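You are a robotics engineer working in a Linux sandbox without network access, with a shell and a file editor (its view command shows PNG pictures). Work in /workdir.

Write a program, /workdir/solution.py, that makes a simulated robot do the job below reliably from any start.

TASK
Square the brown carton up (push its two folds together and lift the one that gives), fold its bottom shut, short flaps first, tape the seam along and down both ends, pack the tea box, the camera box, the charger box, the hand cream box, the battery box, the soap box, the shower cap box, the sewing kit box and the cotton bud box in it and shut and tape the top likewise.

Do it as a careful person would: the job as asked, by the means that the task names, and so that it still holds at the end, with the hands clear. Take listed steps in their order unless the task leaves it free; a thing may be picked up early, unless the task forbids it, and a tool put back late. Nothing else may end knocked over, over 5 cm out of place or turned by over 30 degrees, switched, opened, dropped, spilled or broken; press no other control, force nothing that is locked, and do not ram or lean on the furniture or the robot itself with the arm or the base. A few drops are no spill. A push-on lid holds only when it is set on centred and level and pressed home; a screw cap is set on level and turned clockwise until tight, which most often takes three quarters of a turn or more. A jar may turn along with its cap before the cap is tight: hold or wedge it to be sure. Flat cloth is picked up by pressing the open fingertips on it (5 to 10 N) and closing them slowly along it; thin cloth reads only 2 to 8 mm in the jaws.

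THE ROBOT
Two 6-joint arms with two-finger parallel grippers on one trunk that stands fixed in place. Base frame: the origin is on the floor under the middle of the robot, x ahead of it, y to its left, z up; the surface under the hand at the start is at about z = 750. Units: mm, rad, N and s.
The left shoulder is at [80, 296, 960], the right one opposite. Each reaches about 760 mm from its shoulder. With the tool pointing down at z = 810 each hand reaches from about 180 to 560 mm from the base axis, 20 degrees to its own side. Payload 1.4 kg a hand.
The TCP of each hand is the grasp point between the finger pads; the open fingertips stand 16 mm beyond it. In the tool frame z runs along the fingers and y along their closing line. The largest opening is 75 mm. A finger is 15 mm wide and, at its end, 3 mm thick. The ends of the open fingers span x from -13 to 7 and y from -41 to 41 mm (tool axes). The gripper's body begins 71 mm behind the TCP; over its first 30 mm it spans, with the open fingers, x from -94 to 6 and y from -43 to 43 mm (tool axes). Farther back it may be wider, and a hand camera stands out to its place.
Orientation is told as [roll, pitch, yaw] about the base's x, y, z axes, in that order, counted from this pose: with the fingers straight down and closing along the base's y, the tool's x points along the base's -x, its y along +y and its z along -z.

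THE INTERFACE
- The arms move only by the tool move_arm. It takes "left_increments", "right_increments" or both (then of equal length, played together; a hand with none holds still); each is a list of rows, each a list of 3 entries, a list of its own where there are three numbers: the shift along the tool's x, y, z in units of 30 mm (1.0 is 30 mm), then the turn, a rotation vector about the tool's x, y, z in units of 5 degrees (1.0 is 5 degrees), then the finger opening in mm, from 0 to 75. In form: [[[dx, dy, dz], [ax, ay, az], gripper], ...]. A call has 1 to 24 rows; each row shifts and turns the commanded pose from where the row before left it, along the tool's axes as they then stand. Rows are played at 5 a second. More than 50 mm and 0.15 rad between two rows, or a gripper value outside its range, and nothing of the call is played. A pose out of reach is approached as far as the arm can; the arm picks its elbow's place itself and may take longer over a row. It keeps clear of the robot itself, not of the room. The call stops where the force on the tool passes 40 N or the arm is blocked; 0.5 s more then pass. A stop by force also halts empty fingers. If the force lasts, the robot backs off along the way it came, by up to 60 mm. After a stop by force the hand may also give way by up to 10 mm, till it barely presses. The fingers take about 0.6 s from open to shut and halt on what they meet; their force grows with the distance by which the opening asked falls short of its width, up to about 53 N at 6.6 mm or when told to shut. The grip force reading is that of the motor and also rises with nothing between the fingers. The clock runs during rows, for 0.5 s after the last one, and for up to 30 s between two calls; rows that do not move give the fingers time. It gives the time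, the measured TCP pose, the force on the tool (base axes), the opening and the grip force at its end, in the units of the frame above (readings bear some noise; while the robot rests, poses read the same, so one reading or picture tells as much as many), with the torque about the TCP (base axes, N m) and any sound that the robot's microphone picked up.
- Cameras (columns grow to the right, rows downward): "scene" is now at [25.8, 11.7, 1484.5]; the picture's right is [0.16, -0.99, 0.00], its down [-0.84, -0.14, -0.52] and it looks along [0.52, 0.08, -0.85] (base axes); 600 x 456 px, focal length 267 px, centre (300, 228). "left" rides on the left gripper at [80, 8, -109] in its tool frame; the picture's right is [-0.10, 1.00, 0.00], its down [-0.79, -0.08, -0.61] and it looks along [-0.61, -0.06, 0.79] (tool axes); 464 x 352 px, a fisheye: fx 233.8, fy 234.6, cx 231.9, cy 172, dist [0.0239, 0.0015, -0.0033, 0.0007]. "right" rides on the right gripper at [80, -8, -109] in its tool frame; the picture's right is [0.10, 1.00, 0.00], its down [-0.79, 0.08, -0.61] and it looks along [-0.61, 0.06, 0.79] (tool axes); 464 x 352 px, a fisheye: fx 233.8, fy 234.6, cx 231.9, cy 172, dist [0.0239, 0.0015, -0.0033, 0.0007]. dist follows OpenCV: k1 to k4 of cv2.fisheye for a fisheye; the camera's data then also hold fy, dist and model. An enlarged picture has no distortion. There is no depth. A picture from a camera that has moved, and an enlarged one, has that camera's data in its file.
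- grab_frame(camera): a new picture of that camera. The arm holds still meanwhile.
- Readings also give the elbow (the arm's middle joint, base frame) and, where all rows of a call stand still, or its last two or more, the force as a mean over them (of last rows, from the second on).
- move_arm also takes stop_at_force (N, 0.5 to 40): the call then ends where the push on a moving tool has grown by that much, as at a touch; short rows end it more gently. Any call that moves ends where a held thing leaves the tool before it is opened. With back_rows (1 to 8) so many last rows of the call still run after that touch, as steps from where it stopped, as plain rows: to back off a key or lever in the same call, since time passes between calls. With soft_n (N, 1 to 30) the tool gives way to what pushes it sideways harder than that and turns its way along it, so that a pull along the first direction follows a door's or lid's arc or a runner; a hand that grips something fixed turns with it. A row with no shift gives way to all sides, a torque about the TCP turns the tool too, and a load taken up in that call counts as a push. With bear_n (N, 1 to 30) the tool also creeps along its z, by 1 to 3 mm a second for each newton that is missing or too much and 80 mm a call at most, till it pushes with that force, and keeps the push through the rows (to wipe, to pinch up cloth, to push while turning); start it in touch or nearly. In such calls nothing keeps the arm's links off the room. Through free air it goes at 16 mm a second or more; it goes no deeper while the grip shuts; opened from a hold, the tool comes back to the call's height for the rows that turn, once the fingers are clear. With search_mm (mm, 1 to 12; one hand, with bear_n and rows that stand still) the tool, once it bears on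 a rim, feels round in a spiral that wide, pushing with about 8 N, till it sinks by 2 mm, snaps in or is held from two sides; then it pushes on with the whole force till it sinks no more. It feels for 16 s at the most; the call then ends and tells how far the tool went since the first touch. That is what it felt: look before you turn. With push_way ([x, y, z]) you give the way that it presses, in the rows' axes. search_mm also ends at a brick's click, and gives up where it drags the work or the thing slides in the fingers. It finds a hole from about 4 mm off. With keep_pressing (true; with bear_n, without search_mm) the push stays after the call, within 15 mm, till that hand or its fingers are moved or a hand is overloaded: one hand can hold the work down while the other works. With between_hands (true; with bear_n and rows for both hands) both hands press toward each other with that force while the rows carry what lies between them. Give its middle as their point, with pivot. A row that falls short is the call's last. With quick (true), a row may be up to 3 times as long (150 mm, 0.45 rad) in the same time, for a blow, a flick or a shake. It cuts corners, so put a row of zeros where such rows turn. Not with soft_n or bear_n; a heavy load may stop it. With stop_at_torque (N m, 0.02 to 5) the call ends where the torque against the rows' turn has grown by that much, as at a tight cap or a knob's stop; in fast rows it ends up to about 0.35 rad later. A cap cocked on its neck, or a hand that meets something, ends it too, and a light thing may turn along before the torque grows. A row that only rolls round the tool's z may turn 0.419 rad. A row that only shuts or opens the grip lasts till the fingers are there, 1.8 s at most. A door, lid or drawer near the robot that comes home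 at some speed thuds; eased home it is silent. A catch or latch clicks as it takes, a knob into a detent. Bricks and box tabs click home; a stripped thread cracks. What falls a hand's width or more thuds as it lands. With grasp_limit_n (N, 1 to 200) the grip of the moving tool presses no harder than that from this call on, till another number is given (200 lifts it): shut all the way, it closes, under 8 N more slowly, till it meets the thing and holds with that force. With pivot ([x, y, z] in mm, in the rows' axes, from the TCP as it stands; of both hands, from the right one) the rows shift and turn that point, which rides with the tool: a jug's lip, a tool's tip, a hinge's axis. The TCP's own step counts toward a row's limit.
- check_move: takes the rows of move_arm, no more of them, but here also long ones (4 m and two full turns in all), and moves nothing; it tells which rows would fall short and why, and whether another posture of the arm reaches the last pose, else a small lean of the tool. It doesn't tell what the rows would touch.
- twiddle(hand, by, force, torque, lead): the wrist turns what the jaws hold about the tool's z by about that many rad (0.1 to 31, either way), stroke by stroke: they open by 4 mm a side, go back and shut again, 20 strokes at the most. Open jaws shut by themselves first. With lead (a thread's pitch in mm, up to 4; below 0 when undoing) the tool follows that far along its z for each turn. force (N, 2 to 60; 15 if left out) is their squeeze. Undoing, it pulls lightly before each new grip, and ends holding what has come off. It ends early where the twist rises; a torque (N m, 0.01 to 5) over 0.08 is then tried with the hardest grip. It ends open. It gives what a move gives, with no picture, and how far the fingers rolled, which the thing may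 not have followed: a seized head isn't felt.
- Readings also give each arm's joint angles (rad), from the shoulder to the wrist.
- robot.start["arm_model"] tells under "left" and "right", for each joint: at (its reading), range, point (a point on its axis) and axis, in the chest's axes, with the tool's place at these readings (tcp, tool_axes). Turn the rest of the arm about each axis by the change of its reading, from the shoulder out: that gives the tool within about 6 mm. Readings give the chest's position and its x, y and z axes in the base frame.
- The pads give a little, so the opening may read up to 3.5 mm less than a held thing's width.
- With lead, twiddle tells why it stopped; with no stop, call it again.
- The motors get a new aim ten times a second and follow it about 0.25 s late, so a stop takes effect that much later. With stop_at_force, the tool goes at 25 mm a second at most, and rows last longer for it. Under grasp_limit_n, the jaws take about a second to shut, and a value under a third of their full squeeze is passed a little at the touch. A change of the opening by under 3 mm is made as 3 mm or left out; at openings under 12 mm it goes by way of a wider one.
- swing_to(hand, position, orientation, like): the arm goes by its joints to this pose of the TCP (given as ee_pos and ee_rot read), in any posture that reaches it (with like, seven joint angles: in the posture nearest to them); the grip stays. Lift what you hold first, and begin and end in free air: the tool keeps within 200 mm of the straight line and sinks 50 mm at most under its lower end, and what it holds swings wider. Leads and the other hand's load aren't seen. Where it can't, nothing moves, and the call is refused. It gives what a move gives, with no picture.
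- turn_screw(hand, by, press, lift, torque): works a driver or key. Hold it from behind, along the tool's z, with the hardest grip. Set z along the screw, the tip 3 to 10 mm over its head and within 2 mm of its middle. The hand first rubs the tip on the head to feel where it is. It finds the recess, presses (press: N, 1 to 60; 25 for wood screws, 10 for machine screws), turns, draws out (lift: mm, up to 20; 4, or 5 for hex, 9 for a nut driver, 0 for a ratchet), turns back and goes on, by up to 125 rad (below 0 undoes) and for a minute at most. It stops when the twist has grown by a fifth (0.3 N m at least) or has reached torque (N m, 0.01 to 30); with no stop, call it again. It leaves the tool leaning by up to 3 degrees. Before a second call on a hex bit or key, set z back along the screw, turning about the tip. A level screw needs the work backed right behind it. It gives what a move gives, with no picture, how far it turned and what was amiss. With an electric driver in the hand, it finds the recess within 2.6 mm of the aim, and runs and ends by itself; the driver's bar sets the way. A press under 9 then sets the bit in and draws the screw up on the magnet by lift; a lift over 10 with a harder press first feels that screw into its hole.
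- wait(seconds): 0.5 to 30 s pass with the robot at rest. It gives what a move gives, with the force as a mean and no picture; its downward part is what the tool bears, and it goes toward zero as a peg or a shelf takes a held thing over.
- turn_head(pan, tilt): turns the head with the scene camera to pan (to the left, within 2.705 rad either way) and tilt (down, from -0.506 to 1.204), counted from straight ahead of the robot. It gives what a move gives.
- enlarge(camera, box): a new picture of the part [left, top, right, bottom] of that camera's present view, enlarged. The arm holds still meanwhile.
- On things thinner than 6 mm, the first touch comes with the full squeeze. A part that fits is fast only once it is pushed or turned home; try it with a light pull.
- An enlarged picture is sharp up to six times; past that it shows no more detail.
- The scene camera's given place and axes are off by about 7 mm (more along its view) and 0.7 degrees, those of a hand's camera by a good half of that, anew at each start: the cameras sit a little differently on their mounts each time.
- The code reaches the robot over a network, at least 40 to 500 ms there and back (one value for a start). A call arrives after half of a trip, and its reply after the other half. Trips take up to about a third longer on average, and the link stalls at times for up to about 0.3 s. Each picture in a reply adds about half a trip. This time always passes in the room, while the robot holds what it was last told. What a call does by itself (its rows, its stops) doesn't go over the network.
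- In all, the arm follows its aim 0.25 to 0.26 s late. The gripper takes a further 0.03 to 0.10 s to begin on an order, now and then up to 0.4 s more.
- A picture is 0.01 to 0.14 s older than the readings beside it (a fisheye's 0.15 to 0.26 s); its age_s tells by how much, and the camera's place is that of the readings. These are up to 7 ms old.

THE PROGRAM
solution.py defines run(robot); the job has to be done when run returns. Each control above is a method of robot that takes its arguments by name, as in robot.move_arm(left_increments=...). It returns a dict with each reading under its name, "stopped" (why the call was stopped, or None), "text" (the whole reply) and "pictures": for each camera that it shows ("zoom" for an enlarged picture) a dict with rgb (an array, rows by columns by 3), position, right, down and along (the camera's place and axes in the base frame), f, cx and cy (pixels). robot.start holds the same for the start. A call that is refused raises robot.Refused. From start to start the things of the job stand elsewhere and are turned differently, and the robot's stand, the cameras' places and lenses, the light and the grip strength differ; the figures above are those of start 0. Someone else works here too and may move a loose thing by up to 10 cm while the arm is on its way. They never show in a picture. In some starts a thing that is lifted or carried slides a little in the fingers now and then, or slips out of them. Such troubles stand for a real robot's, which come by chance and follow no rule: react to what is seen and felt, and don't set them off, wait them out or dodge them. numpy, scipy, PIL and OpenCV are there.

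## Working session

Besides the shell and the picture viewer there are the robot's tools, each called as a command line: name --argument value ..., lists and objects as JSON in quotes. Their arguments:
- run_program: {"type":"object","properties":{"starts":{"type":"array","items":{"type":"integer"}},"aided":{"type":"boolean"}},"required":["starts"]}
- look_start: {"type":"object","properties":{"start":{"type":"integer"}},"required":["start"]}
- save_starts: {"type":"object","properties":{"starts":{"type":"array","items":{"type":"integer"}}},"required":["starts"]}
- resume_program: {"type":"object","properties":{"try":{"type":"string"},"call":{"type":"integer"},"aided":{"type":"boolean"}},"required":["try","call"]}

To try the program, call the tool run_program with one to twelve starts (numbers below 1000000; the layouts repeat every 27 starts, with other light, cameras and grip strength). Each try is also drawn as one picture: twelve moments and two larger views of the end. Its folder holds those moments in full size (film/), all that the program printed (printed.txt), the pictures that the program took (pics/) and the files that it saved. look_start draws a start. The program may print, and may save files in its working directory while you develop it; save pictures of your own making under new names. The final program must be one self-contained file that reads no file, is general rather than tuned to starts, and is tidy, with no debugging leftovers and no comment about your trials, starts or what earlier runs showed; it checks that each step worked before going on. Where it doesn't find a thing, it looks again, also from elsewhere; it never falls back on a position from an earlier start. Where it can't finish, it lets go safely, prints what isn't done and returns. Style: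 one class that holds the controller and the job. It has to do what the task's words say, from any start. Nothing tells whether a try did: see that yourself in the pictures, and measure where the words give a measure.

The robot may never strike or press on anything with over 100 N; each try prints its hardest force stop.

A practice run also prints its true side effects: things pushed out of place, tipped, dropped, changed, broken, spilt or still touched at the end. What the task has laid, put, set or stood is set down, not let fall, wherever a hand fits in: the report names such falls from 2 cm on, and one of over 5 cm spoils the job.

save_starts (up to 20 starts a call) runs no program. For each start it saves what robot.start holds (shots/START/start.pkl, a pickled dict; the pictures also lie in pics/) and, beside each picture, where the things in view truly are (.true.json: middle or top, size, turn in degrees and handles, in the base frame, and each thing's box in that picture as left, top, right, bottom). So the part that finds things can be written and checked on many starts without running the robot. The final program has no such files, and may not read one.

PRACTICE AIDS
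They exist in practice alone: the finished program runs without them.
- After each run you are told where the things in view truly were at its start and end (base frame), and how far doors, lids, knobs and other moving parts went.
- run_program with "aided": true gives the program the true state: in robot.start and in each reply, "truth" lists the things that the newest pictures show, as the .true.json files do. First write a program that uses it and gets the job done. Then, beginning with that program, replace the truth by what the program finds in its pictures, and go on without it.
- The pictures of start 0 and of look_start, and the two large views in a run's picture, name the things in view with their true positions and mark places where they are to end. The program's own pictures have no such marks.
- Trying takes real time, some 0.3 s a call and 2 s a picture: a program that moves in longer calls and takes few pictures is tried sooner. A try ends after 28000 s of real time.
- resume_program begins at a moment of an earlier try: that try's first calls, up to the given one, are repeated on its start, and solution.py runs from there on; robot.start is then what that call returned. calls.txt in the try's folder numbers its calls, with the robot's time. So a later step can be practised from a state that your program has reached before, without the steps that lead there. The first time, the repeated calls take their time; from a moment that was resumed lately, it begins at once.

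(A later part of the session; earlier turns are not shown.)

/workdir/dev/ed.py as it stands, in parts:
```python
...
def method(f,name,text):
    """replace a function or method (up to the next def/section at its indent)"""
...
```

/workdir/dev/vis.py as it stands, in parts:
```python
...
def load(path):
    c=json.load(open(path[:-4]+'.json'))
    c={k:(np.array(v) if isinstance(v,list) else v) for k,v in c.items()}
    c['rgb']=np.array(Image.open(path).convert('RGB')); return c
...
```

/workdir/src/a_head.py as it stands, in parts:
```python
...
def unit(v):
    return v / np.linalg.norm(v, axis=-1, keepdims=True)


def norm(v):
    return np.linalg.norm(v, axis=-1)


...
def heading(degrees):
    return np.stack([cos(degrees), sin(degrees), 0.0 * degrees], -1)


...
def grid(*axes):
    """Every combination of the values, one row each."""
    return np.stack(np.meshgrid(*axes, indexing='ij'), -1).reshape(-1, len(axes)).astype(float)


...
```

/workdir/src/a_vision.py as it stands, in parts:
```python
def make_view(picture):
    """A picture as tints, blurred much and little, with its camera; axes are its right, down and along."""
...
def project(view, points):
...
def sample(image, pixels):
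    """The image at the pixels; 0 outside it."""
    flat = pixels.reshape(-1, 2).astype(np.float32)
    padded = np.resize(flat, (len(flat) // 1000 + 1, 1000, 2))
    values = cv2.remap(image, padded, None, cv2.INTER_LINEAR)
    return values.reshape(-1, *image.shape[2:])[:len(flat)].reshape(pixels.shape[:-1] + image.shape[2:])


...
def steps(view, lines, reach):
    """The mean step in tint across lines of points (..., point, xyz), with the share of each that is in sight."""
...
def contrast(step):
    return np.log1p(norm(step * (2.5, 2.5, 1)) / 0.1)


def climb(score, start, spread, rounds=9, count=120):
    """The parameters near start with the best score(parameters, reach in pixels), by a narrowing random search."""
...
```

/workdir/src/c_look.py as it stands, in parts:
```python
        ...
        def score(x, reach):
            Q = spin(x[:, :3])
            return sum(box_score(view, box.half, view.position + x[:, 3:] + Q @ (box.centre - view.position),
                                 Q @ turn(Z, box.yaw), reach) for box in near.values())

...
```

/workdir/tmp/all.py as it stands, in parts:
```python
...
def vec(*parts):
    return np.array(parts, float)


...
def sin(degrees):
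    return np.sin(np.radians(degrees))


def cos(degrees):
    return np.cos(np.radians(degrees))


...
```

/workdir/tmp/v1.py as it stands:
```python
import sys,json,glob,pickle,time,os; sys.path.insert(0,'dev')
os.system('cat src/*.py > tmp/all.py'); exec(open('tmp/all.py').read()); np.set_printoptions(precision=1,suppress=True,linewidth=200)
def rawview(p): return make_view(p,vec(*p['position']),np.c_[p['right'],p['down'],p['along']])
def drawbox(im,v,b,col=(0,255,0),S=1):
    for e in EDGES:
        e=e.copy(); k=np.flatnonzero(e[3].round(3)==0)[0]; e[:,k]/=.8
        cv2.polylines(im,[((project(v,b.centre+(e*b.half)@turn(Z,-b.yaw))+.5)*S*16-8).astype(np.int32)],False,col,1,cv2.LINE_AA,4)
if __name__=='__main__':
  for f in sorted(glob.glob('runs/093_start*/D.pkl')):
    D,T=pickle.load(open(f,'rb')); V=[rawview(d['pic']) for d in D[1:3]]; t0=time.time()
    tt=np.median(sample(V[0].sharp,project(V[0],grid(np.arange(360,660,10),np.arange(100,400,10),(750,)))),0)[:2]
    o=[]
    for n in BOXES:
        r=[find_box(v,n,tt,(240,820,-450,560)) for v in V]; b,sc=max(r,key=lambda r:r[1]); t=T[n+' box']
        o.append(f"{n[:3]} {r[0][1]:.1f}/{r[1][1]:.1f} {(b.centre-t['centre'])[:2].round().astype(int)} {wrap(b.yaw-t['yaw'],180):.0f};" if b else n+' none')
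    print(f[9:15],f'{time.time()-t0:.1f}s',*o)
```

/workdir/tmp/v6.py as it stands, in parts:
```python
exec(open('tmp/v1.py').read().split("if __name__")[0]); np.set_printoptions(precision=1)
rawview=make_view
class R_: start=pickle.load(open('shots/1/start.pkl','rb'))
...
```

View /workdir/tmp/a.png

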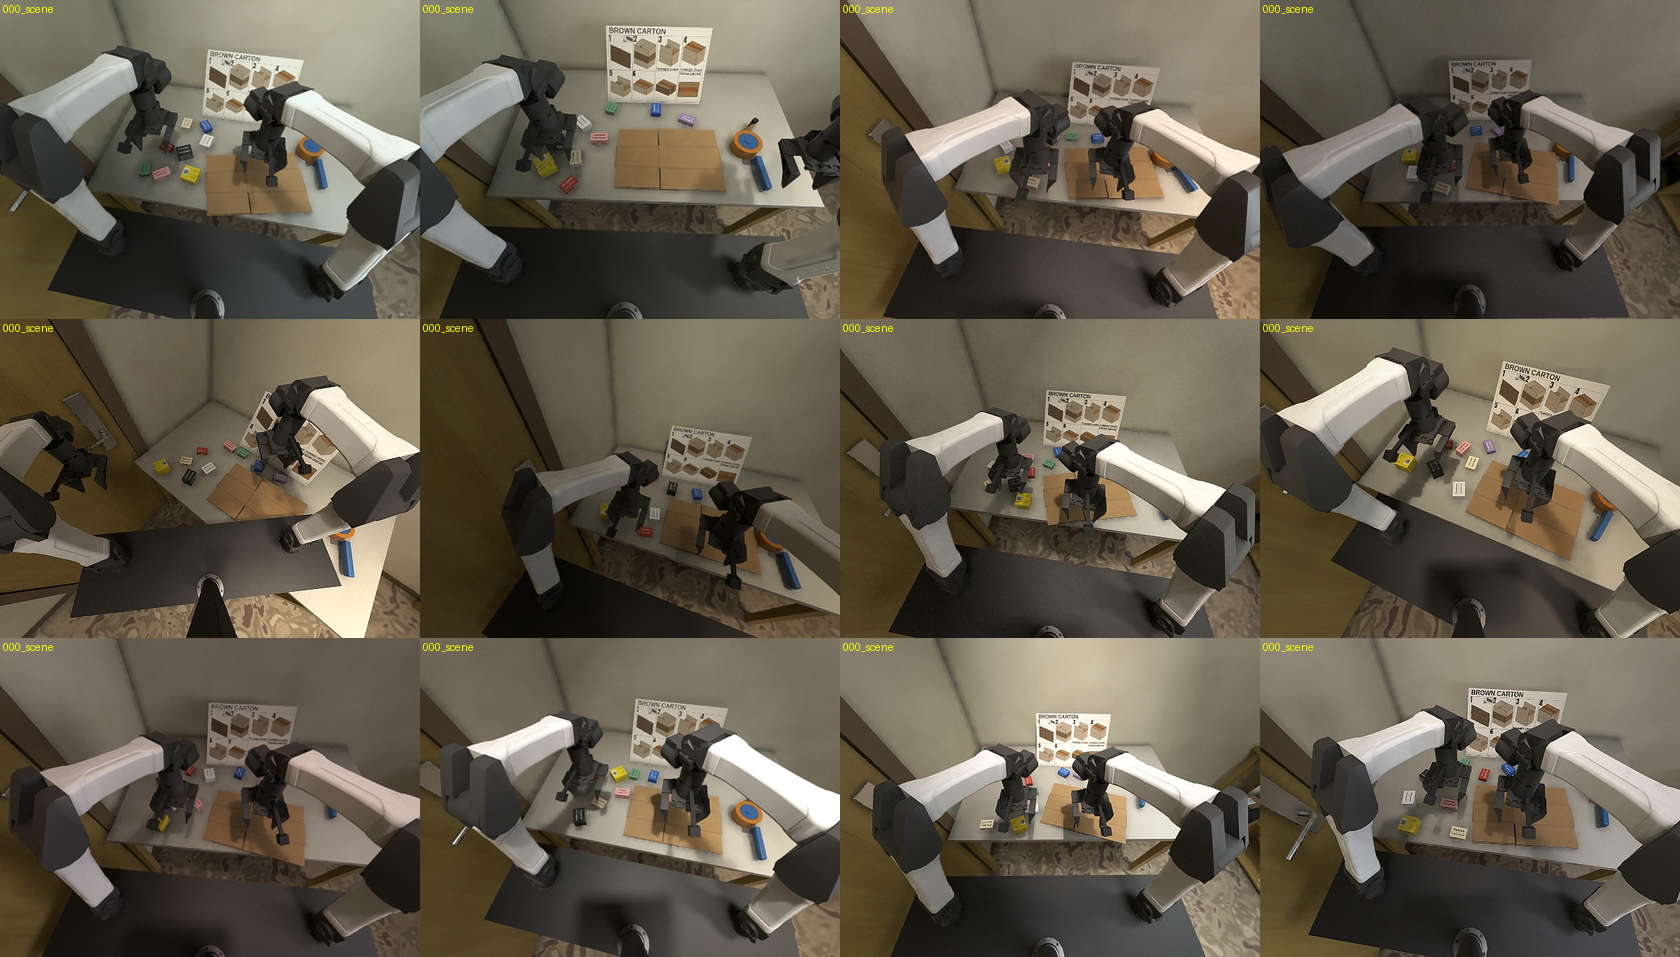

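```bash
cd /workdir && cat > src/a_visioo.py <<'E'
E
rm src/a_visioo.py; cat > src/a_wcarton.py <<'E'


def carton_panels(x, stance):
    """The corners of the walls and flaps for rows of (x, y, z, yaw, shear, the four folds at the open end)."""
    lying, shut = stance
    u, v = heading(x[:, 3] - 90), heading(x[:, 3])
    mouth, across = (-v, Z + 0 * v) if lying else (Z + 0 * v, v)
    shear = x[:, 4:5]
    slant = u * cos(shear) + across * sin(shear)
    middle = x[:, :3] + Z * (5 + 84 * np.abs(sin(shear)) if lying else 52 if shut else 136)
    square = (u * sin(shear) - across * cos(shear))
    panels = []
    for i, (along, half, out, apart) in enumerate(((slant, 85, -square, -120 * u), (slant, 85, square, 120 * u),
                                                   (u, 120, -across, -85 * slant), (u, 120, across, 85 * slant))):
        centre, (height, inset) = middle + apart + 2.5 * out, (46.6, 5) if i < 2 else (51, 2)
        strips = [(centre - height * mouth, centre + height * mouth, half + 1)]
        for end, fold in (1, x[:, 5 + i, None]), (-1, 90.0 * shut):
            hinge = centre + end * height * mouth
            strips.append((hinge, hinge + (136 - height) * (end * mouth * cos(fold) - out * sin(fold)), half - inset))
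        panels += [np.stack([a - w * along, a + w * along, b + w * along, b - w * along], 1) for a, b, w in strips]
    return np.stack(panels, 1)


def _segments():
    """Short stretches of all panels' edges, as weights of the panels' corners."""
    corners, found = np.eye(48).reshape(12, 4, 48), []
    for panel, side in grid(range(12), range(4)).astype(int):
        if side or panel % 3:
            share = np.linspace(0.04, 0.96, 10 if side % 2 else 20).reshape(-1, 5, 1)
            found += list(corners[panel, side] * (1 - share) + corners[panel, (side + 1) % 4] * share)
    return np.array(found)


SEGMENTS = _segments()


def unhidden(eye, points, panels):
    """Which points no panel hides from the eye."""
    frame = np.stack([panels[:, 1] - panels[:, 0], panels[:, 3] - panels[:, 0]], -1)
    normal = unit(np.cross(frame[..., 0], frame[..., 1]))
    inward = np.linalg.inv(np.concatenate([frame, normal[..., None]], -1))
    start, end = (np.einsum('kij,...kj->...ki', inward, p[..., None, :] - panels[:, 0]) for p in (eye, points))
    crossing = start + (end - start) * (start[..., 2:] / (start[..., 2:] - end[..., 2:] + 1e-9))
    covers = (start[..., 2] * end[..., 2] < 0) & (np.abs(end[..., 2]) > 3) & (np.abs(crossing[..., :2] - 0.5) < 0.52).all(-1)
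    return ~covers.any(-1)


def fit_carton(view, brown, stance, start, spread):
    """The carton's parameters that match the picture, first by its brown area, then by its edges.

    Also gives how much of it is brown and how much brown lies just outside it."""
    def cover(x):
        mask = np.zeros(small.shape, np.uint8)
        for panel in np.clip(x * 4, -9000, 9000).astype(np.int32):
            cv2.fillConvexPoly(mask, panel, 1, shift=4)
        return mask

    def area_score(x, _):
        return np.array([small[cover(panels) > 0].sum() for panels in project(view, carton_panels(x, stance))]) - strain(x) * 5

    def edge_score(x, reach):
        lines = (segments.reshape(-1, 48) @ carton_panels(x, stance).reshape(-1, 48, 3)).reshape(len(x), -1, 5, 3)
        step, seen = steps(view, lines, reach)
        return (contrast(step) * seen).sum(1) - strain(x) * 0.1

    def strain(x):
        return norm((x - start) / (spread + 1e-9)) ** 2

    start, spread = vec(*start), vec(*spread)
    small = ((brown - 0.5) * view.clear)[::4, ::4]
    x = climb(area_score, start, spread, 10, 90)[0]
    for scale in 0.4, 0.15:
        panels = carton_panels(x[None], stance)[0]
        segments = SEGMENTS[unhidden(view.position, SEGMENTS @ panels.reshape(48, 3), panels).all(1)]
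        x = climb(edge_score, x, np.minimum(spread, 14) * scale, 9, 90)[0]
    inside = cover(project(view, carton_panels(x[None], stance))[0])
    around = cv2.dilate(inside, np.ones((9, 9))) - cv2.dilate(inside, np.ones((3, 3)))
    return x, (small[inside > 0] > 0).sum() / max((small[inside > 0] != 0).sum(), 1), (small[around > 0] > 0).mean()


def brownness(view, table_tint):
    tints = view.sharp[..., :2] - table_tint
    return (np.abs(tints[..., 0] - 0.3) < 0.17) & (np.abs(tints[..., 1] + 1.3 * tints[..., 0]) < 0.2)
E
cat > tmp/c1.py <<'E'
exec(open('tmp/v1.py').read().split("if __name__")[0]); from vis import load
def drawc(im,v,x,st,col=(0,255,0)):
    P=carton_panels(x[None],st)[0]; L=SEGMENTS@P.reshape(48,3)
    for l in L[unhidden(v.position,L,P).all(1)]: cv2.polylines(im,[(project(v,l)*16).astype(np.int32)],False,col,1,cv2.LINE_AA,4)
def tile(ims,c=3,S=1):
    ims=[cv2.resize(i,(int(600*S),int(456*S))) for i in ims]; ims+=[ims[0]*0]*(-len(ims)%c); cv2.imwrite('tmp/a.png',np.vstack([np.hstack(ims[i:i+c]) for i in range(0,len(ims),c)])[...,::-1])
if __name__=='__main__':
  ims=[]
  for f in sorted(glob.glob('runs/093_start*/D.pkl')):
    D,T=pickle.load(open(f,'rb')); V=[make_view(d['pic']) for d in D[1:3]]; t0=time.time()
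    tt=np.median(sample(V[0].sharp,project(V[0],grid(np.arange(360,660,10),np.arange(100,400,10),(750,)))),0)[:2]
    v=V[1]; b=brownness(v,tt); C=T['brown carton']; c=vec(*C['centre'])+85*heading(C['yaw'])
    print(np.percentile(sample(v.sharp,project(v,c+grid(range(-100,100,9),range(-150,150,9),(10,))))[:,:2]-tt,(5,50,95),0).ravel().round(2).tolist())
    x,a,o=fit_carton(v,b,(1,0),(450,-170,750,0,2,0,0,0,0),(70,70,0,15,0,0,0,0,0)); print(f[9:15],x[:5]-[*c[:2],750,C['yaw']+90,0],round(a,2),round(o,2),round(time.time()-t0,1))
    im=D[2]['pic']['rgb'].copy(); im[b]=im[b]*.7+[0,0,70]; drawc(im,v,x,(1,0)); ims.append(im)
  tile(ims)
E
python3 tmp/c1.py
```

```text
[0.18, -0.26, 0.19, -0.25, 0.2, -0.23]
start0 [-17.2  -1.5   0.   -6.1   2. ] 0.98 0.23 0.1
[0.19, -0.27, 0.2, -0.25, 0.21, -0.23]
start2 [ 5.   3.5  0.  -0.7  2. ] 0.93 0.06 0.1
[0.19, -0.27, 0.21, -0.25, 0.22, -0.23]
start3 [-5.2  1.4  0.   0.4  2. ] 0.94 0.05 0.1
[0.19, -0.29, 0.21, -0.26, 0.23, -0.24]
start5 [-7.1 -8.1  0.  -0.4  2. ] 0.97 0.05 0.1
[0.18, -0.27, 0.19, -0.25, 0.2, -0.23]
start6 [-12.8   2.3   0.   -1.    2. ] 0.96 0.02 0.1
[0.17, -0.26, 0.19, -0.25, 0.2, -0.22]
start7 [-8.8  4.4  0.  -1.   2. ] 0.98 0.0 0.1
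```

View /workdir/tmp/a.png

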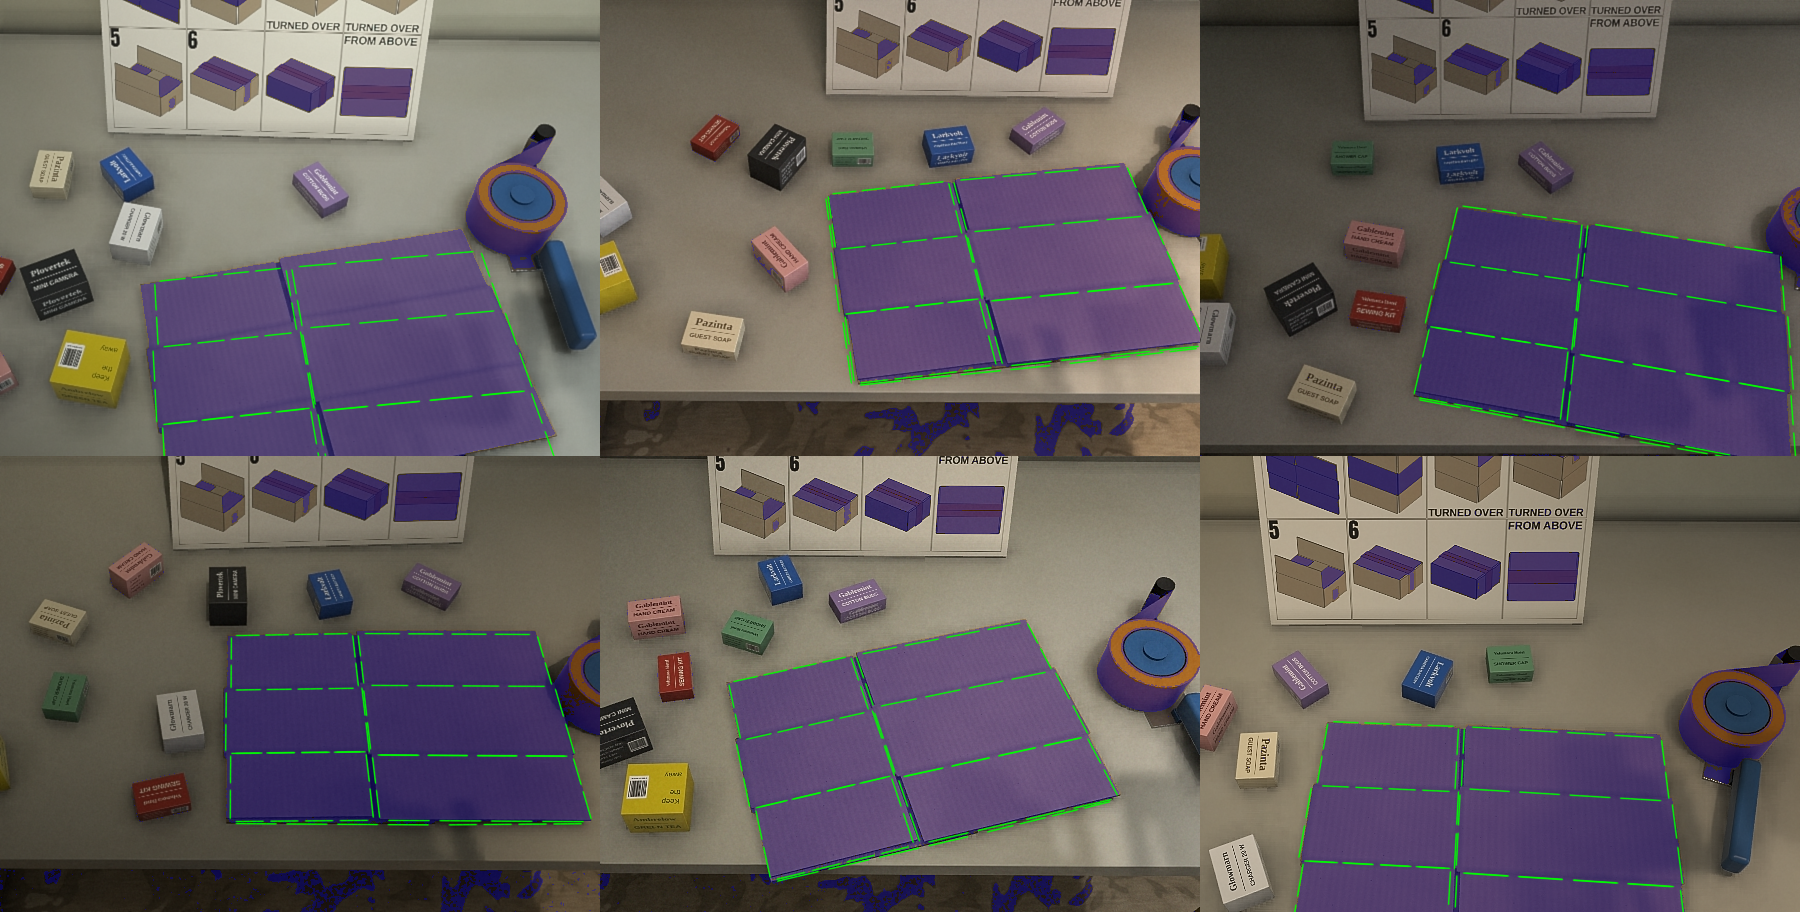

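```bash
cd /workdir && python3 - <<'E'
import sys; sys.path.insert(0,'dev'); from ed import *
sub('src/a_wcarton.py',"x = climb(area_score, start, spread, 10, 90)[0]","x = climb(area_score, start, spread, 18, 150)[0]")
sub('src/a_wcarton.py',"strain(x) * 5","strain(x) * 3")
sub('src/a_wcarton.py',"(np.abs(tints[..., 0] - 0.3) < 0.17) & (np.abs(tints[..., 1] + 1.3 * tints[..., 0]) < 0.2)","(np.abs(tints[..., 0] - 0.23) < 0.13) & (np.abs(tints[..., 1] + 1.25 * tints[..., 0]) < 0.1)")
E
for r in 064 066 069 075 087 090 092; do echo $r; grep -h "carton mid" runs/${r}_start1/log.txt | tail -2 | cut -c1-170; ls runs/${r}_start1/pics/*.png | tail -3 | tr '\n' ' '; echo; done
```

```text
064
  regrasped carton mid=[518.9 -85.2 907.4] yaw=7 phi=49 roll=0 shear=87 n=7 {'rb': 3} []
  90 carton mid=[ 440.1 -100.9  890.1] yaw=14 phi=87 roll=0 shear=85 n=8 {} []
runs/064_start1/pics/045_scene.png runs/064_start1/pics/047_scene.png runs/064_start1/pics/049_scene.png 
066
  ready carton mid=[ 371.1 -279.4  889.5] yaw=-16 phi=92 roll=0 shear=91 n=7 {'Bb': -23, 'lb': 11, 'rb': 64} []
  shut carton mid=[ 374.7 -301.7  886.2] yaw=-21 phi=90 roll=-0 shear=82 n=7 {'Bb': -15, 'lb': 11, 'rb': 38} []
runs/066_start1/pics/089_zoom.png runs/066_start1/pics/094_zoom.png runs/066_start1/pics/097_zoom.png 
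069
  ready carton mid=[ 484.3 -140.3  886.4] yaw=30 phi=90 roll=0 shear=88 n=7 {'lb': 49, 'rb': 85} []
  shut carton mid=[ 504.8 -145.5  886.2] yaw=21 phi=90 roll=-0 shear=87 n=7 {'lb': 49, 'rb': 62} []
runs/069_start1/pics/113_zoom.png runs/069_start1/pics/118_zoom.png runs/069_start1/pics/121_zoom.png 
075
  shut carton mid=[ 474.3 -108.4  886.1] yaw=29 phi=90 roll=-0 shear=88 n=8 {'Bb': 90, 'fb': 90, 'lb': 90, 'rb': 90} []
   carton mid=[ 474.3 -108.4  886.1] yaw=29 phi=90 roll=-0 shear=88 n=8 {'Bb': 90, 'fb': 90, 'lb': 90, 'rb': 90} []
runs/075_start1/pics/128_zoom.png runs/075_start1/pics/129_scene.png runs/075_start1/pics/131_scene.png 
087
   carton mid=[447.7 -73.7 886.1] yaw=-8 phi=90 roll=0 shear=88 n=7 {'Bb': 90, 'fb': 90, 'rb': 90} []
   carton mid=[376.1 -43.9 886.1] yaw=6 phi=90 roll=0 shear=88 n=7 {'fb': 90, 'rb': 90} []
runs/087_start1/pics/222_scene.png runs/087_start1/pics/227_scene.png runs/087_start1/pics/237_scene.png 
090
  turning carton mid=[484.1 -76.5 839.4] yaw=-6 phi=180 roll=0 shear=88 n=7 {'lb': 90, 'rb': 90} []
   carton mid=[485.1 -75.9 839.4] yaw=-6 phi=180 roll=0 shear=88 n=6 {'rb': 90} []
runs/090_start1/pics/242_zoom.png runs/090_start1/pics/245_zoom.png runs/090_start1/pics/248_scene.png 
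092
  splayed carton mid=[438.8 -93.1 802.7] yaw=-8 phi=270 roll=-0 shear=88 n=7 {'lt': -43, 'rb': 90, 'rt': -40} []
   carton mid=[ 434.8 -271.5  802.2] yaw=0 phi=270 roll=0 shear=88 n=7 {'rt': -36} []
runs/092_start1/pics/263_zoom.png runs/092_start1/pics/265_zoom.png runs/092_start1/pics/272_scene.png 
```

```bash
cd /workdir && cat > tmp/c2.py <<'E'
exec(open('tmp/c1.py').read().rsplit("if __name__",1)[0])
ims=[]
for f,st,t in (('064_start1/pics/049_scene',(0,0),(440,-101,14,85,0,0,0,0)),('066_start1/pics/097_zoom',(0,0),(375,-302,-21,82,11,38,0,-15)),('069_start1/pics/121_zoom',(0,0),(505,-145,21,87,49,62,0,0)),
   ('075_start1/pics/128_zoom',(0,0),(474,-108,29,88,90,90,90,90)),('090_start1/pics/248_scene',(1,1),(485,-76,-6,92,0,0,0,0)),('092_start1/pics/272_scene',(0,1),(435,-271.5,0,88,-36,-36,0,0))):
    p=load('runs/'+f+'.png'); v=make_view(p); t0=time.time()
    tt=np.median(sample(v.sharp,project(v,grid(np.arange(360,660,10),np.arange(100,200,10),(750,)))),0)[:2]
    b=brownness(v,tt); t=np.insert(vec(*t),2,750)
    x,a,o=fit_carton(v,b,st,t+(20,-20,0,8,0,0,0,0,0),(25,25,0,10,5,10,10,8,8)); print(f,x-t,round(a,2),round(o,2),round(time.time()-t0,1))
    im=p['rgb'].copy(); im[b]=im[b]*.9+[0,0,40]; drawc(im,v,x,st); ims.append(im)
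tile(ims)
E
python3 tmp/c2.py
```

```text
064_start1/pics/049_scene [ 19.6 -12.8  -0.  -10.2  -5.7   2.3   7.8  -9.1  -6. ] 0.77 0.04 0.2
066_start1/pics/097_zoom [ 46.9 -23.3  -0.    1.6  -1.8  -9.1  -0.2  -3.4  10. ] 0.4 0.03 0.2
069_start1/pics/121_zoom [ 19.8 -19.4  -0.   -3.2  -8.4  -1.2   1.9  -8.5  -3.3] 0.74 0.09 0.2
075_start1/pics/128_zoom [ 1.4  3.2 -0.  -1.2 -2.7  9.2  4.  -7.8  1.5] 0.74 0.09 0.2
090_start1/pics/248_scene [ 6.1  2.2 -0.  -6.2  2.4 -2.8 -7.2  1.2 -3.2] 0.85 0.0 0.2
092_start1/pics/272_scene [ 0.1 -4.7 -0.  -0.8 -0.9 -4.7 -8.6 -5.9 -0.1] 0.85 0.01 0.2
```

View /workdir/tmp/a.png

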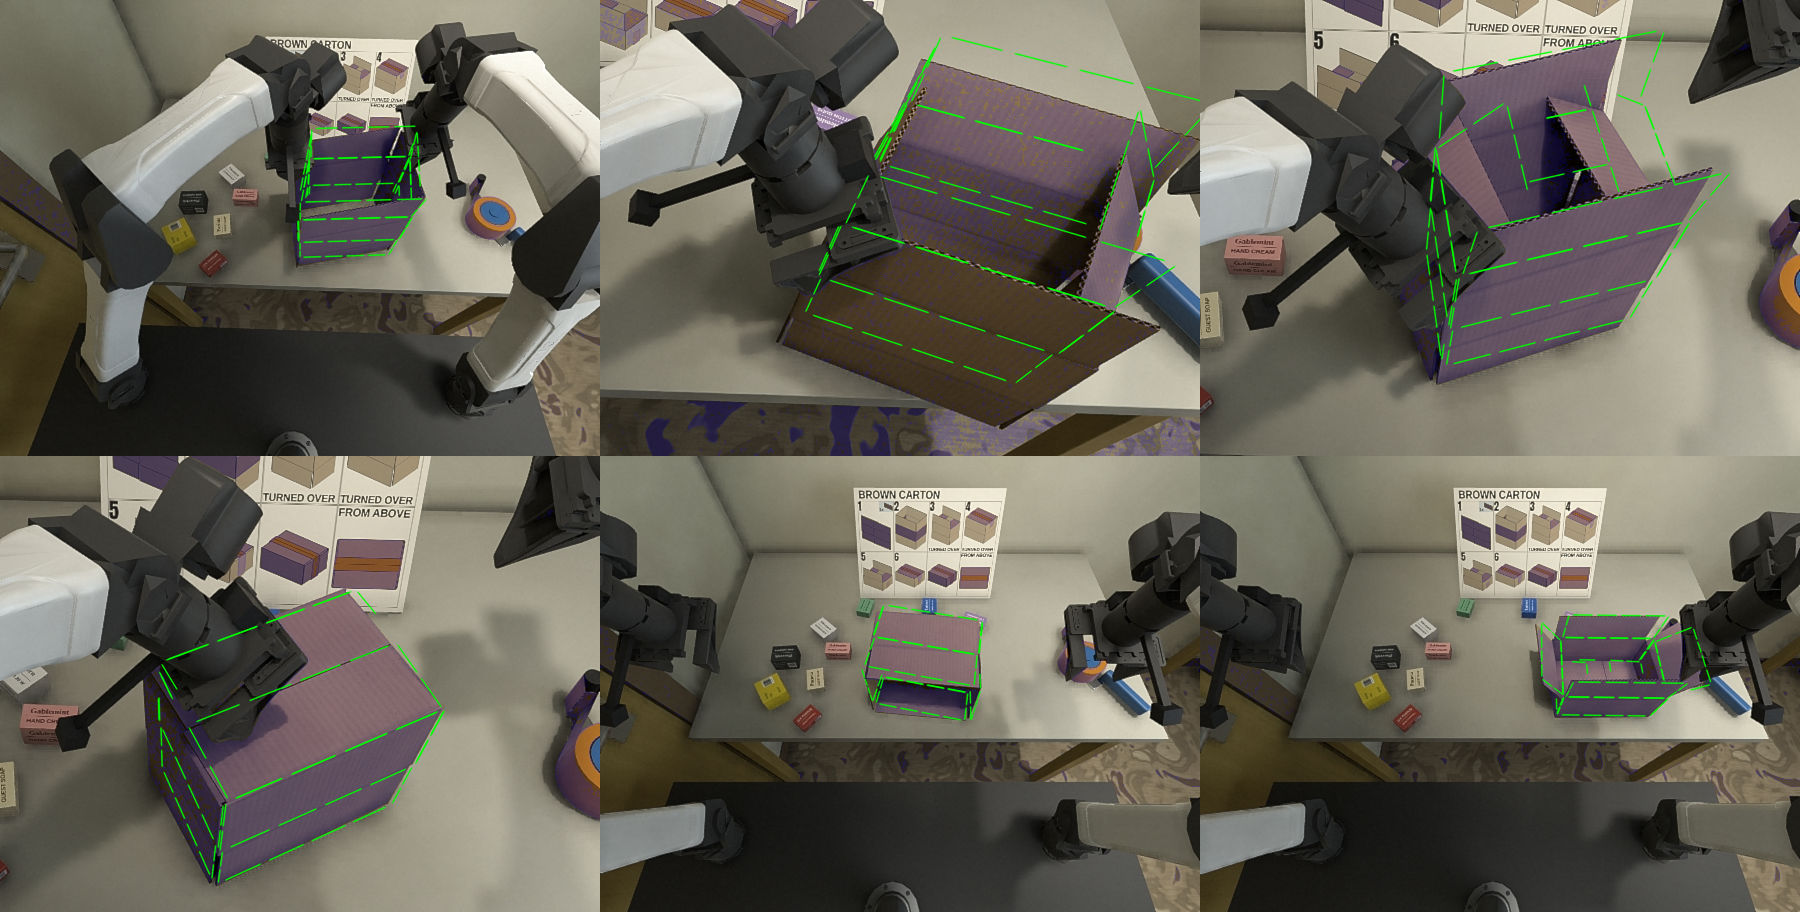

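```bash
cd /workdir && python3 - <<'E'
import sys; sys.path.insert(0,'dev'); from ed import *
method('src/a_wcarton.py','fit_carton','''
def snap(view, lines, x, start, spread, reach):
    """Moves the parameters x so that the lines(x) come to lie on edges within reach pixels of them."""
    probes = np.eye(len(x)) * 0.1
    pixels = project(view, lines(x + np.r_[probes[:1] * 0, probes]))
    normal = unit(pixels[0, :, -1] - pixels[0, :, 0] + 1e-6)[:, ::-1] * (1, -1)
    slopes = ((pixels[1:] - pixels[0]).mean(2) * normal).sum(-1).T / 0.1 * spread
    offsets = np.arange(-reach - 1, reach + 1.1, 0.5)
    band = pixels[0][:, None] + offsets[:, None, None] * normal[:, None, None]
    profile, seen = sample(view.sharp, band).mean(2), sample(view.clear, band).min((1, 2)) > 0.99
    strength = contrast(profile[:, 4:] - profile[:, :-4]) * np.exp(-(offsets[2:-2] / reach) ** 2 / 2) * seen[:, None]
    offset, trust = offsets[2:-2][strength.argmax(1)], np.maximum(strength.max(1) - 0.2, 0)
    step = np.zeros(len(x))
    for scale in reach, reach / 2, 1.2, 1.2:
        weight = trust / (1 + ((offset - slopes @ step) / scale) ** 2)
        step = np.linalg.lstsq(np.r_[slopes * weight[:, None], np.eye(len(x))],
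                               np.r_[offset * weight, (start - x) / (spread + 1e-9)], rcond=None)[0]
    return x + step * spread


def fit_carton(view, brown, stance, start, spread):
    """The carton's parameters that match the picture, first by its brown area, then by its edges.

    Also gives how much of it is brown and how much brown lies just outside it."""
    def cover(corners):
        mask = np.zeros(small.shape, np.uint8)
        for panel in np.clip(corners * 4, -9000, 9000).astype(np.int32):
            cv2.fillConvexPoly(mask, panel, 1, shift=4)
        return mask

    def area_score(tries, _):
        areas = [small[cover(corners) > 0].sum() for corners in project(view, carton_panels(tries, stance))]
        return areas - 3 * norm((tries - start) / (spread + 1e-9)) ** 2

    def lines(tries):
        return (segments.reshape(-1, 48) @ carton_panels(tries, stance).reshape(-1, 48, 3)).reshape(len(tries), -1, 5, 3)

    start, spread = vec(*start), vec(*spread)
    small = ((brown - 0.5) * view.clear)[::4, ::4]
    x = climb(area_score, start, spread, 18, 150)[0]
    for reach in 12, 9, 6, 4, 3, 2:
        panels = carton_panels(x[None], stance)[0]
        segments = SEGMENTS[unhidden(view.position, SEGMENTS @ panels.reshape(48, 3), panels).all(1)]
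        x = snap(view, lines, x, start, spread, reach)
    inside = cover(project(view, panels))
    around = cv2.dilate(inside, np.ones((9, 9))) - cv2.dilate(inside, np.ones((3, 3)))
    return x, (small[inside > 0] > 0).sum() / max((small[inside > 0] != 0).sum(), 1), (small[around > 0] > 0).mean()
''')
method('src/a_wcarton.py','brownness','''
def brownness(view, table_tint):
    red, blue = np.moveaxis(view.sharp[..., :2] - table_tint, -1, 0)
    return (red > 0.1) & (red < 0.48) & (np.abs(blue + 1.35 * red) < 0.04 + 0.4 * red)
''')
E
python3 tmp/c1.py | grep start; python3 tmp/c2.py
```

```text
start0 [-0.2  0.8 -0.  -0.8  2. ] 0.99 0.05 0.1
start2 [ 8.5 -0.  -0.   0.6  2. ] 0.96 0.06 0.1
start3 [-4.2 -0.5 -0.   0.2  2. ] 0.95 0.05 0.1
start5 [-5.2 -8.  -0.  -0.   2. ] 0.97 0.06 0.1
start6 [-10.2  -0.8  -0.   -0.3   2. ] 0.98 0.04 0.2
start7 [ 30.1 -35.4  -0.    7.1   2. ] 0.79 0.31 0.1
064_start1/pics/049_scene [ 30.8   7.4   0.   -9.9   6.9  -2.5   4.8 -16.2 -20. ] 0.78 0.01 0.1
066_start1/pics/097_zoom [ 12.4 -10.8   0.   -0.7   5.1 -12.3 -12.6  -3.5  14.5] 0.83 0.14 0.2
069_start1/pics/121_zoom [ 32.7 -18.1   0.    1.6  -2.6  -9.3   1.5   0.1   9. ] 0.75 0.17 0.1
075_start1/pics/128_zoom [ 5.  10.6  0.  -1.6  3.6  0.6 -1.2  0.4  3. ] 0.78 0.04 0.1
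090_start1/pics/248_scene [ 11.   12.3   0.    0.3  -0.6  -4.4  -4.1  18.3 -19.4] 0.86 0.06 0.1
092_start1/pics/272_scene [-5.2 10.4  0.  -0.1  4.   0.9  9.1  2.1 -2.9] 0.92 0.0 0.1
```

```bash
cd /workdir && python3 - <<'E'
import sys; sys.path.insert(0,'dev'); from ed import *
method('src/a_vision.py','climb','''
def climb(score, start, spread, rounds=12, count=120):
    """The parameters near start with the best score(parameters, reach in pixels), by a narrowing random search."""
    random = np.random.default_rng(0)
    best, spread = vec(*start), np.diag(vec(*spread))
    for i in range(rounds):
        moves = np.r_[np.zeros((1, len(best))), random.normal(size=(count, len(best)))] @ spread
        scores = score(best + moves, 3.0 if i < rounds // 3 else 1.3)
        elite = moves[np.argsort(-scores)[:count // 9]]
        spread = np.linalg.cholesky(0.7 * elite.T @ elite / len(elite) + 0.3 * spread.T @ spread + 1e-9 * np.eye(len(best))).T
        best = best + (elite[0] + elite.mean(0)) / 2
    return best, scores.max()
''')
sub('src/c_look.py','15, 240','20, 240')
sub('src/a_wcarton.py','18, 150','24, 150')
sub('tmp/v1.py',"def rawview(p): return make_view(p,vec(*p['position']),np.c_[p['right'],p['down'],p['along']])","rawview=make_view")
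E
python3 tmp/c1.py | grep start; python3 tmp/c2.py; python3 tmp/v1.py
```

```text
start0 [  6.5 -37.4  -0.   -1.1   2. ] 0.9 0.28 0.2
start2 [ 8.8 -0.4 -0.   0.4  2. ] 0.95 0.07 0.2
start3 [-8.8 -6.1 -0.   0.2  2. ] 0.94 0.04 0.2
start5 [-5.1 -8.3 -0.   0.2  2. ] 0.98 0.06 0.2
start6 [-8.3 -7.5 -0.  -0.2  2. ] 0.96 0.05 0.2
start7 [ 17.4 -59.9  -0.   -0.4   2. ] 0.79 0.3 0.2
064_start1/pics/049_scene [ 32.1   7.3  -0.   -7.7   3.8  24.9   3.8 -20.9 -15.9] 0.79 0.01 0.1
066_start1/pics/097_zoom [13.4 -3.  -0.  -5.4  5.3 -0.8 -0.4  3.4  2.5] 0.81 0.12 0.2
069_start1/pics/121_zoom [ 21.6 -14.2  -0.   -0.8  -7.1  -7.4  18.9  -7.5   2.5] 0.76 0.11 0.2
075_start1/pics/128_zoom [15.  -6.  -0.  -2.  -7.4  1.6  0.   1.7  2.9] 0.74 0.23 0.2
090_start1/pics/248_scene [10.1 11.2 -0.   0.3 -0.1  7.6 -2.9 19.4 -1. ] 0.89 0.06 0.1
092_start1/pics/272_scene [-4.9 10.2 -0.  -0.1  3.9 22.4  9.   1.9 -2.5] 0.92 0.03 0.1
start0 1.8s tea 2.2/2.2 [3 7] -1; cam 1.9/1.9 [5 6] -1; cha 1.2/1.2 [6 3] -1; han 1.5/0.9 [4 8] -1; bat 2.2/2.2 [8 3] -1; soa 1.1/1.1 [9 5] -1; sho 1.6/0.0 [5 9] -1; sew 2.3/0.0 [7 7] -3; cot 0.0/1.7 [3 0] -1;
start2 1.9s tea 2.5/0.5 [13  0] -1; cam 1.7/1.7 [11 -1] 0; cha 1.4/0.9 [13 -2] -0; han 1.5/1.5 [10 -1] -1; bat 0.0/2.2 [ 9 -1] -2; soa 1.3/1.3 [11 -1] -1; sho 1.7/1.8 [ 9 -2] -1; sew 2.2/2.1 [11 -2] 0; cot 0.0/1.7 [ 7 -1] 0;
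start3 1.8s tea 2.2/0.5 [-5 -6] 0; cam 1.6/1.6 [-5 -4] -2; cha 1.3/0.9 [-3 -5] -1; han 1.5/1.5 [-6 -3] 0; bat 2.3/2.2 [-8 -2] -2; soa 1.3/1.4 [-3 -2] -0; sho 1.7/1.7 [-9 -4] 0; sew 2.3/2.3 [-5 -2] 2; cot 0.0/1.7 [-8  0] -0;
start5 1.7s tea 2.6/0.0 [-3 -2] -0; cam 2.0/2.0 [-1 -5] -1; cha 1.7/1.7 [-3 -4] 0; han 1.6/1.6 [ 0 -4] -1; bat 0.0/2.3 [-1 -6] -1; soa 1.3/1.2 [ 0 -3] 0; sho 1.7/1.7 [-3 -3] -0; sew 2.4/2.4 [-4 -4] -1; cot 0.0/1.9 [-1 -8] -0;
start6 2.1s tea 2.2/2.2 [-6  5] 2; cam 2.2/1.3 [-6  4] -0; cha 1.2/0.6 [-5  7] -0; han 1.6/1.6 [-5  4] 0; bat 2.3/2.3 [-7  1] -0; soa 1.5/1.0 [-5  7] -1; sho 1.8/1.8 [-6  3] -2; sew 2.7/2.7 [-6  4] 0; cot 1.9/1.9 [-7  1] -0;
start7 1.8s tea 2.4/0.8 [-3  4] 0; cam 2.0/0.0 [-4  2] -1; cha 1.3/1.2 [-5  3] 1; han 1.5/0.9 [-4  2] -1; bat 2.3/2.3 [-5  2] -1; soa 1.3/1.3 [-4  2] 0; sho 0.6/1.9 [-5  2] -1; sew 2.5/0.0 [-4  2] 0; cot 1.9/1.9 [-4  2] -1;
```

```bash
cd /workdir && python3 - <<'E'
import sys; sys.path.insert(0,'dev'); from ed import *
sub('src/a_wcarton.py','(spread + 1e-9)','spread',0)
sub('src/a_wcarton.py','vec(*start), vec(*spread)','vec(*start), vec(*spread) + 0.01')
sub('src/a_wcarton.py','24, 150','16, 150')
E
python3 tmp/c1.py | grep start; python3 tmp/c2.py
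```

```text
start0 [-0.7  0.6  0.  -0.8  2. ] 0.99 0.05 0.1
start2 [ 8.4  0.5 -0.   0.8  2. ] 0.95 0.07 0.1
start3 [-4.3 -0.5 -0.   0.1  2. ] 0.95 0.05 0.1
start5 [-4.8 -8.2  0.  -0.1  2. ] 0.97 0.06 0.1
start6 [-8.9 -0.5 -0.  -0.6  2. ] 0.98 0.04 0.1
start7 [-7.1  2.3  0.   0.3  2. ] 0.98 0.0 0.1
064_start1/pics/049_scene [12.5  7.3  0.  -2.7 -0.8 -1.5  3.7 -4.8  6.5] 0.81 0.09 0.1
066_start1/pics/097_zoom [-0.4  3.1  0.  -0.9  1.9 -2.2  0.1 -4.3  0.5] 0.84 0.07 0.1
069_start1/pics/121_zoom [  0.9 -11.    0.   -0.5 -14.3  -6.8  11.8   2.5 -12.8] 0.78 0.02 0.1
075_start1/pics/128_zoom [-3.8 12.4  0.  -0.3  1.3  0.   0.  -5.4 -1.9] 0.78 0.03 0.1
090_start1/pics/248_scene [ 10.9  12.3   0.    0.1  -0.7   8.5  -4.   18.9 -20.1] 0.88 0.06 0.1
092_start1/pics/272_scene [-5.  10.3  0.  -0.1  4.1  0.6  9.1  2.1 -2.7] 0.91 0.0 0.1
```

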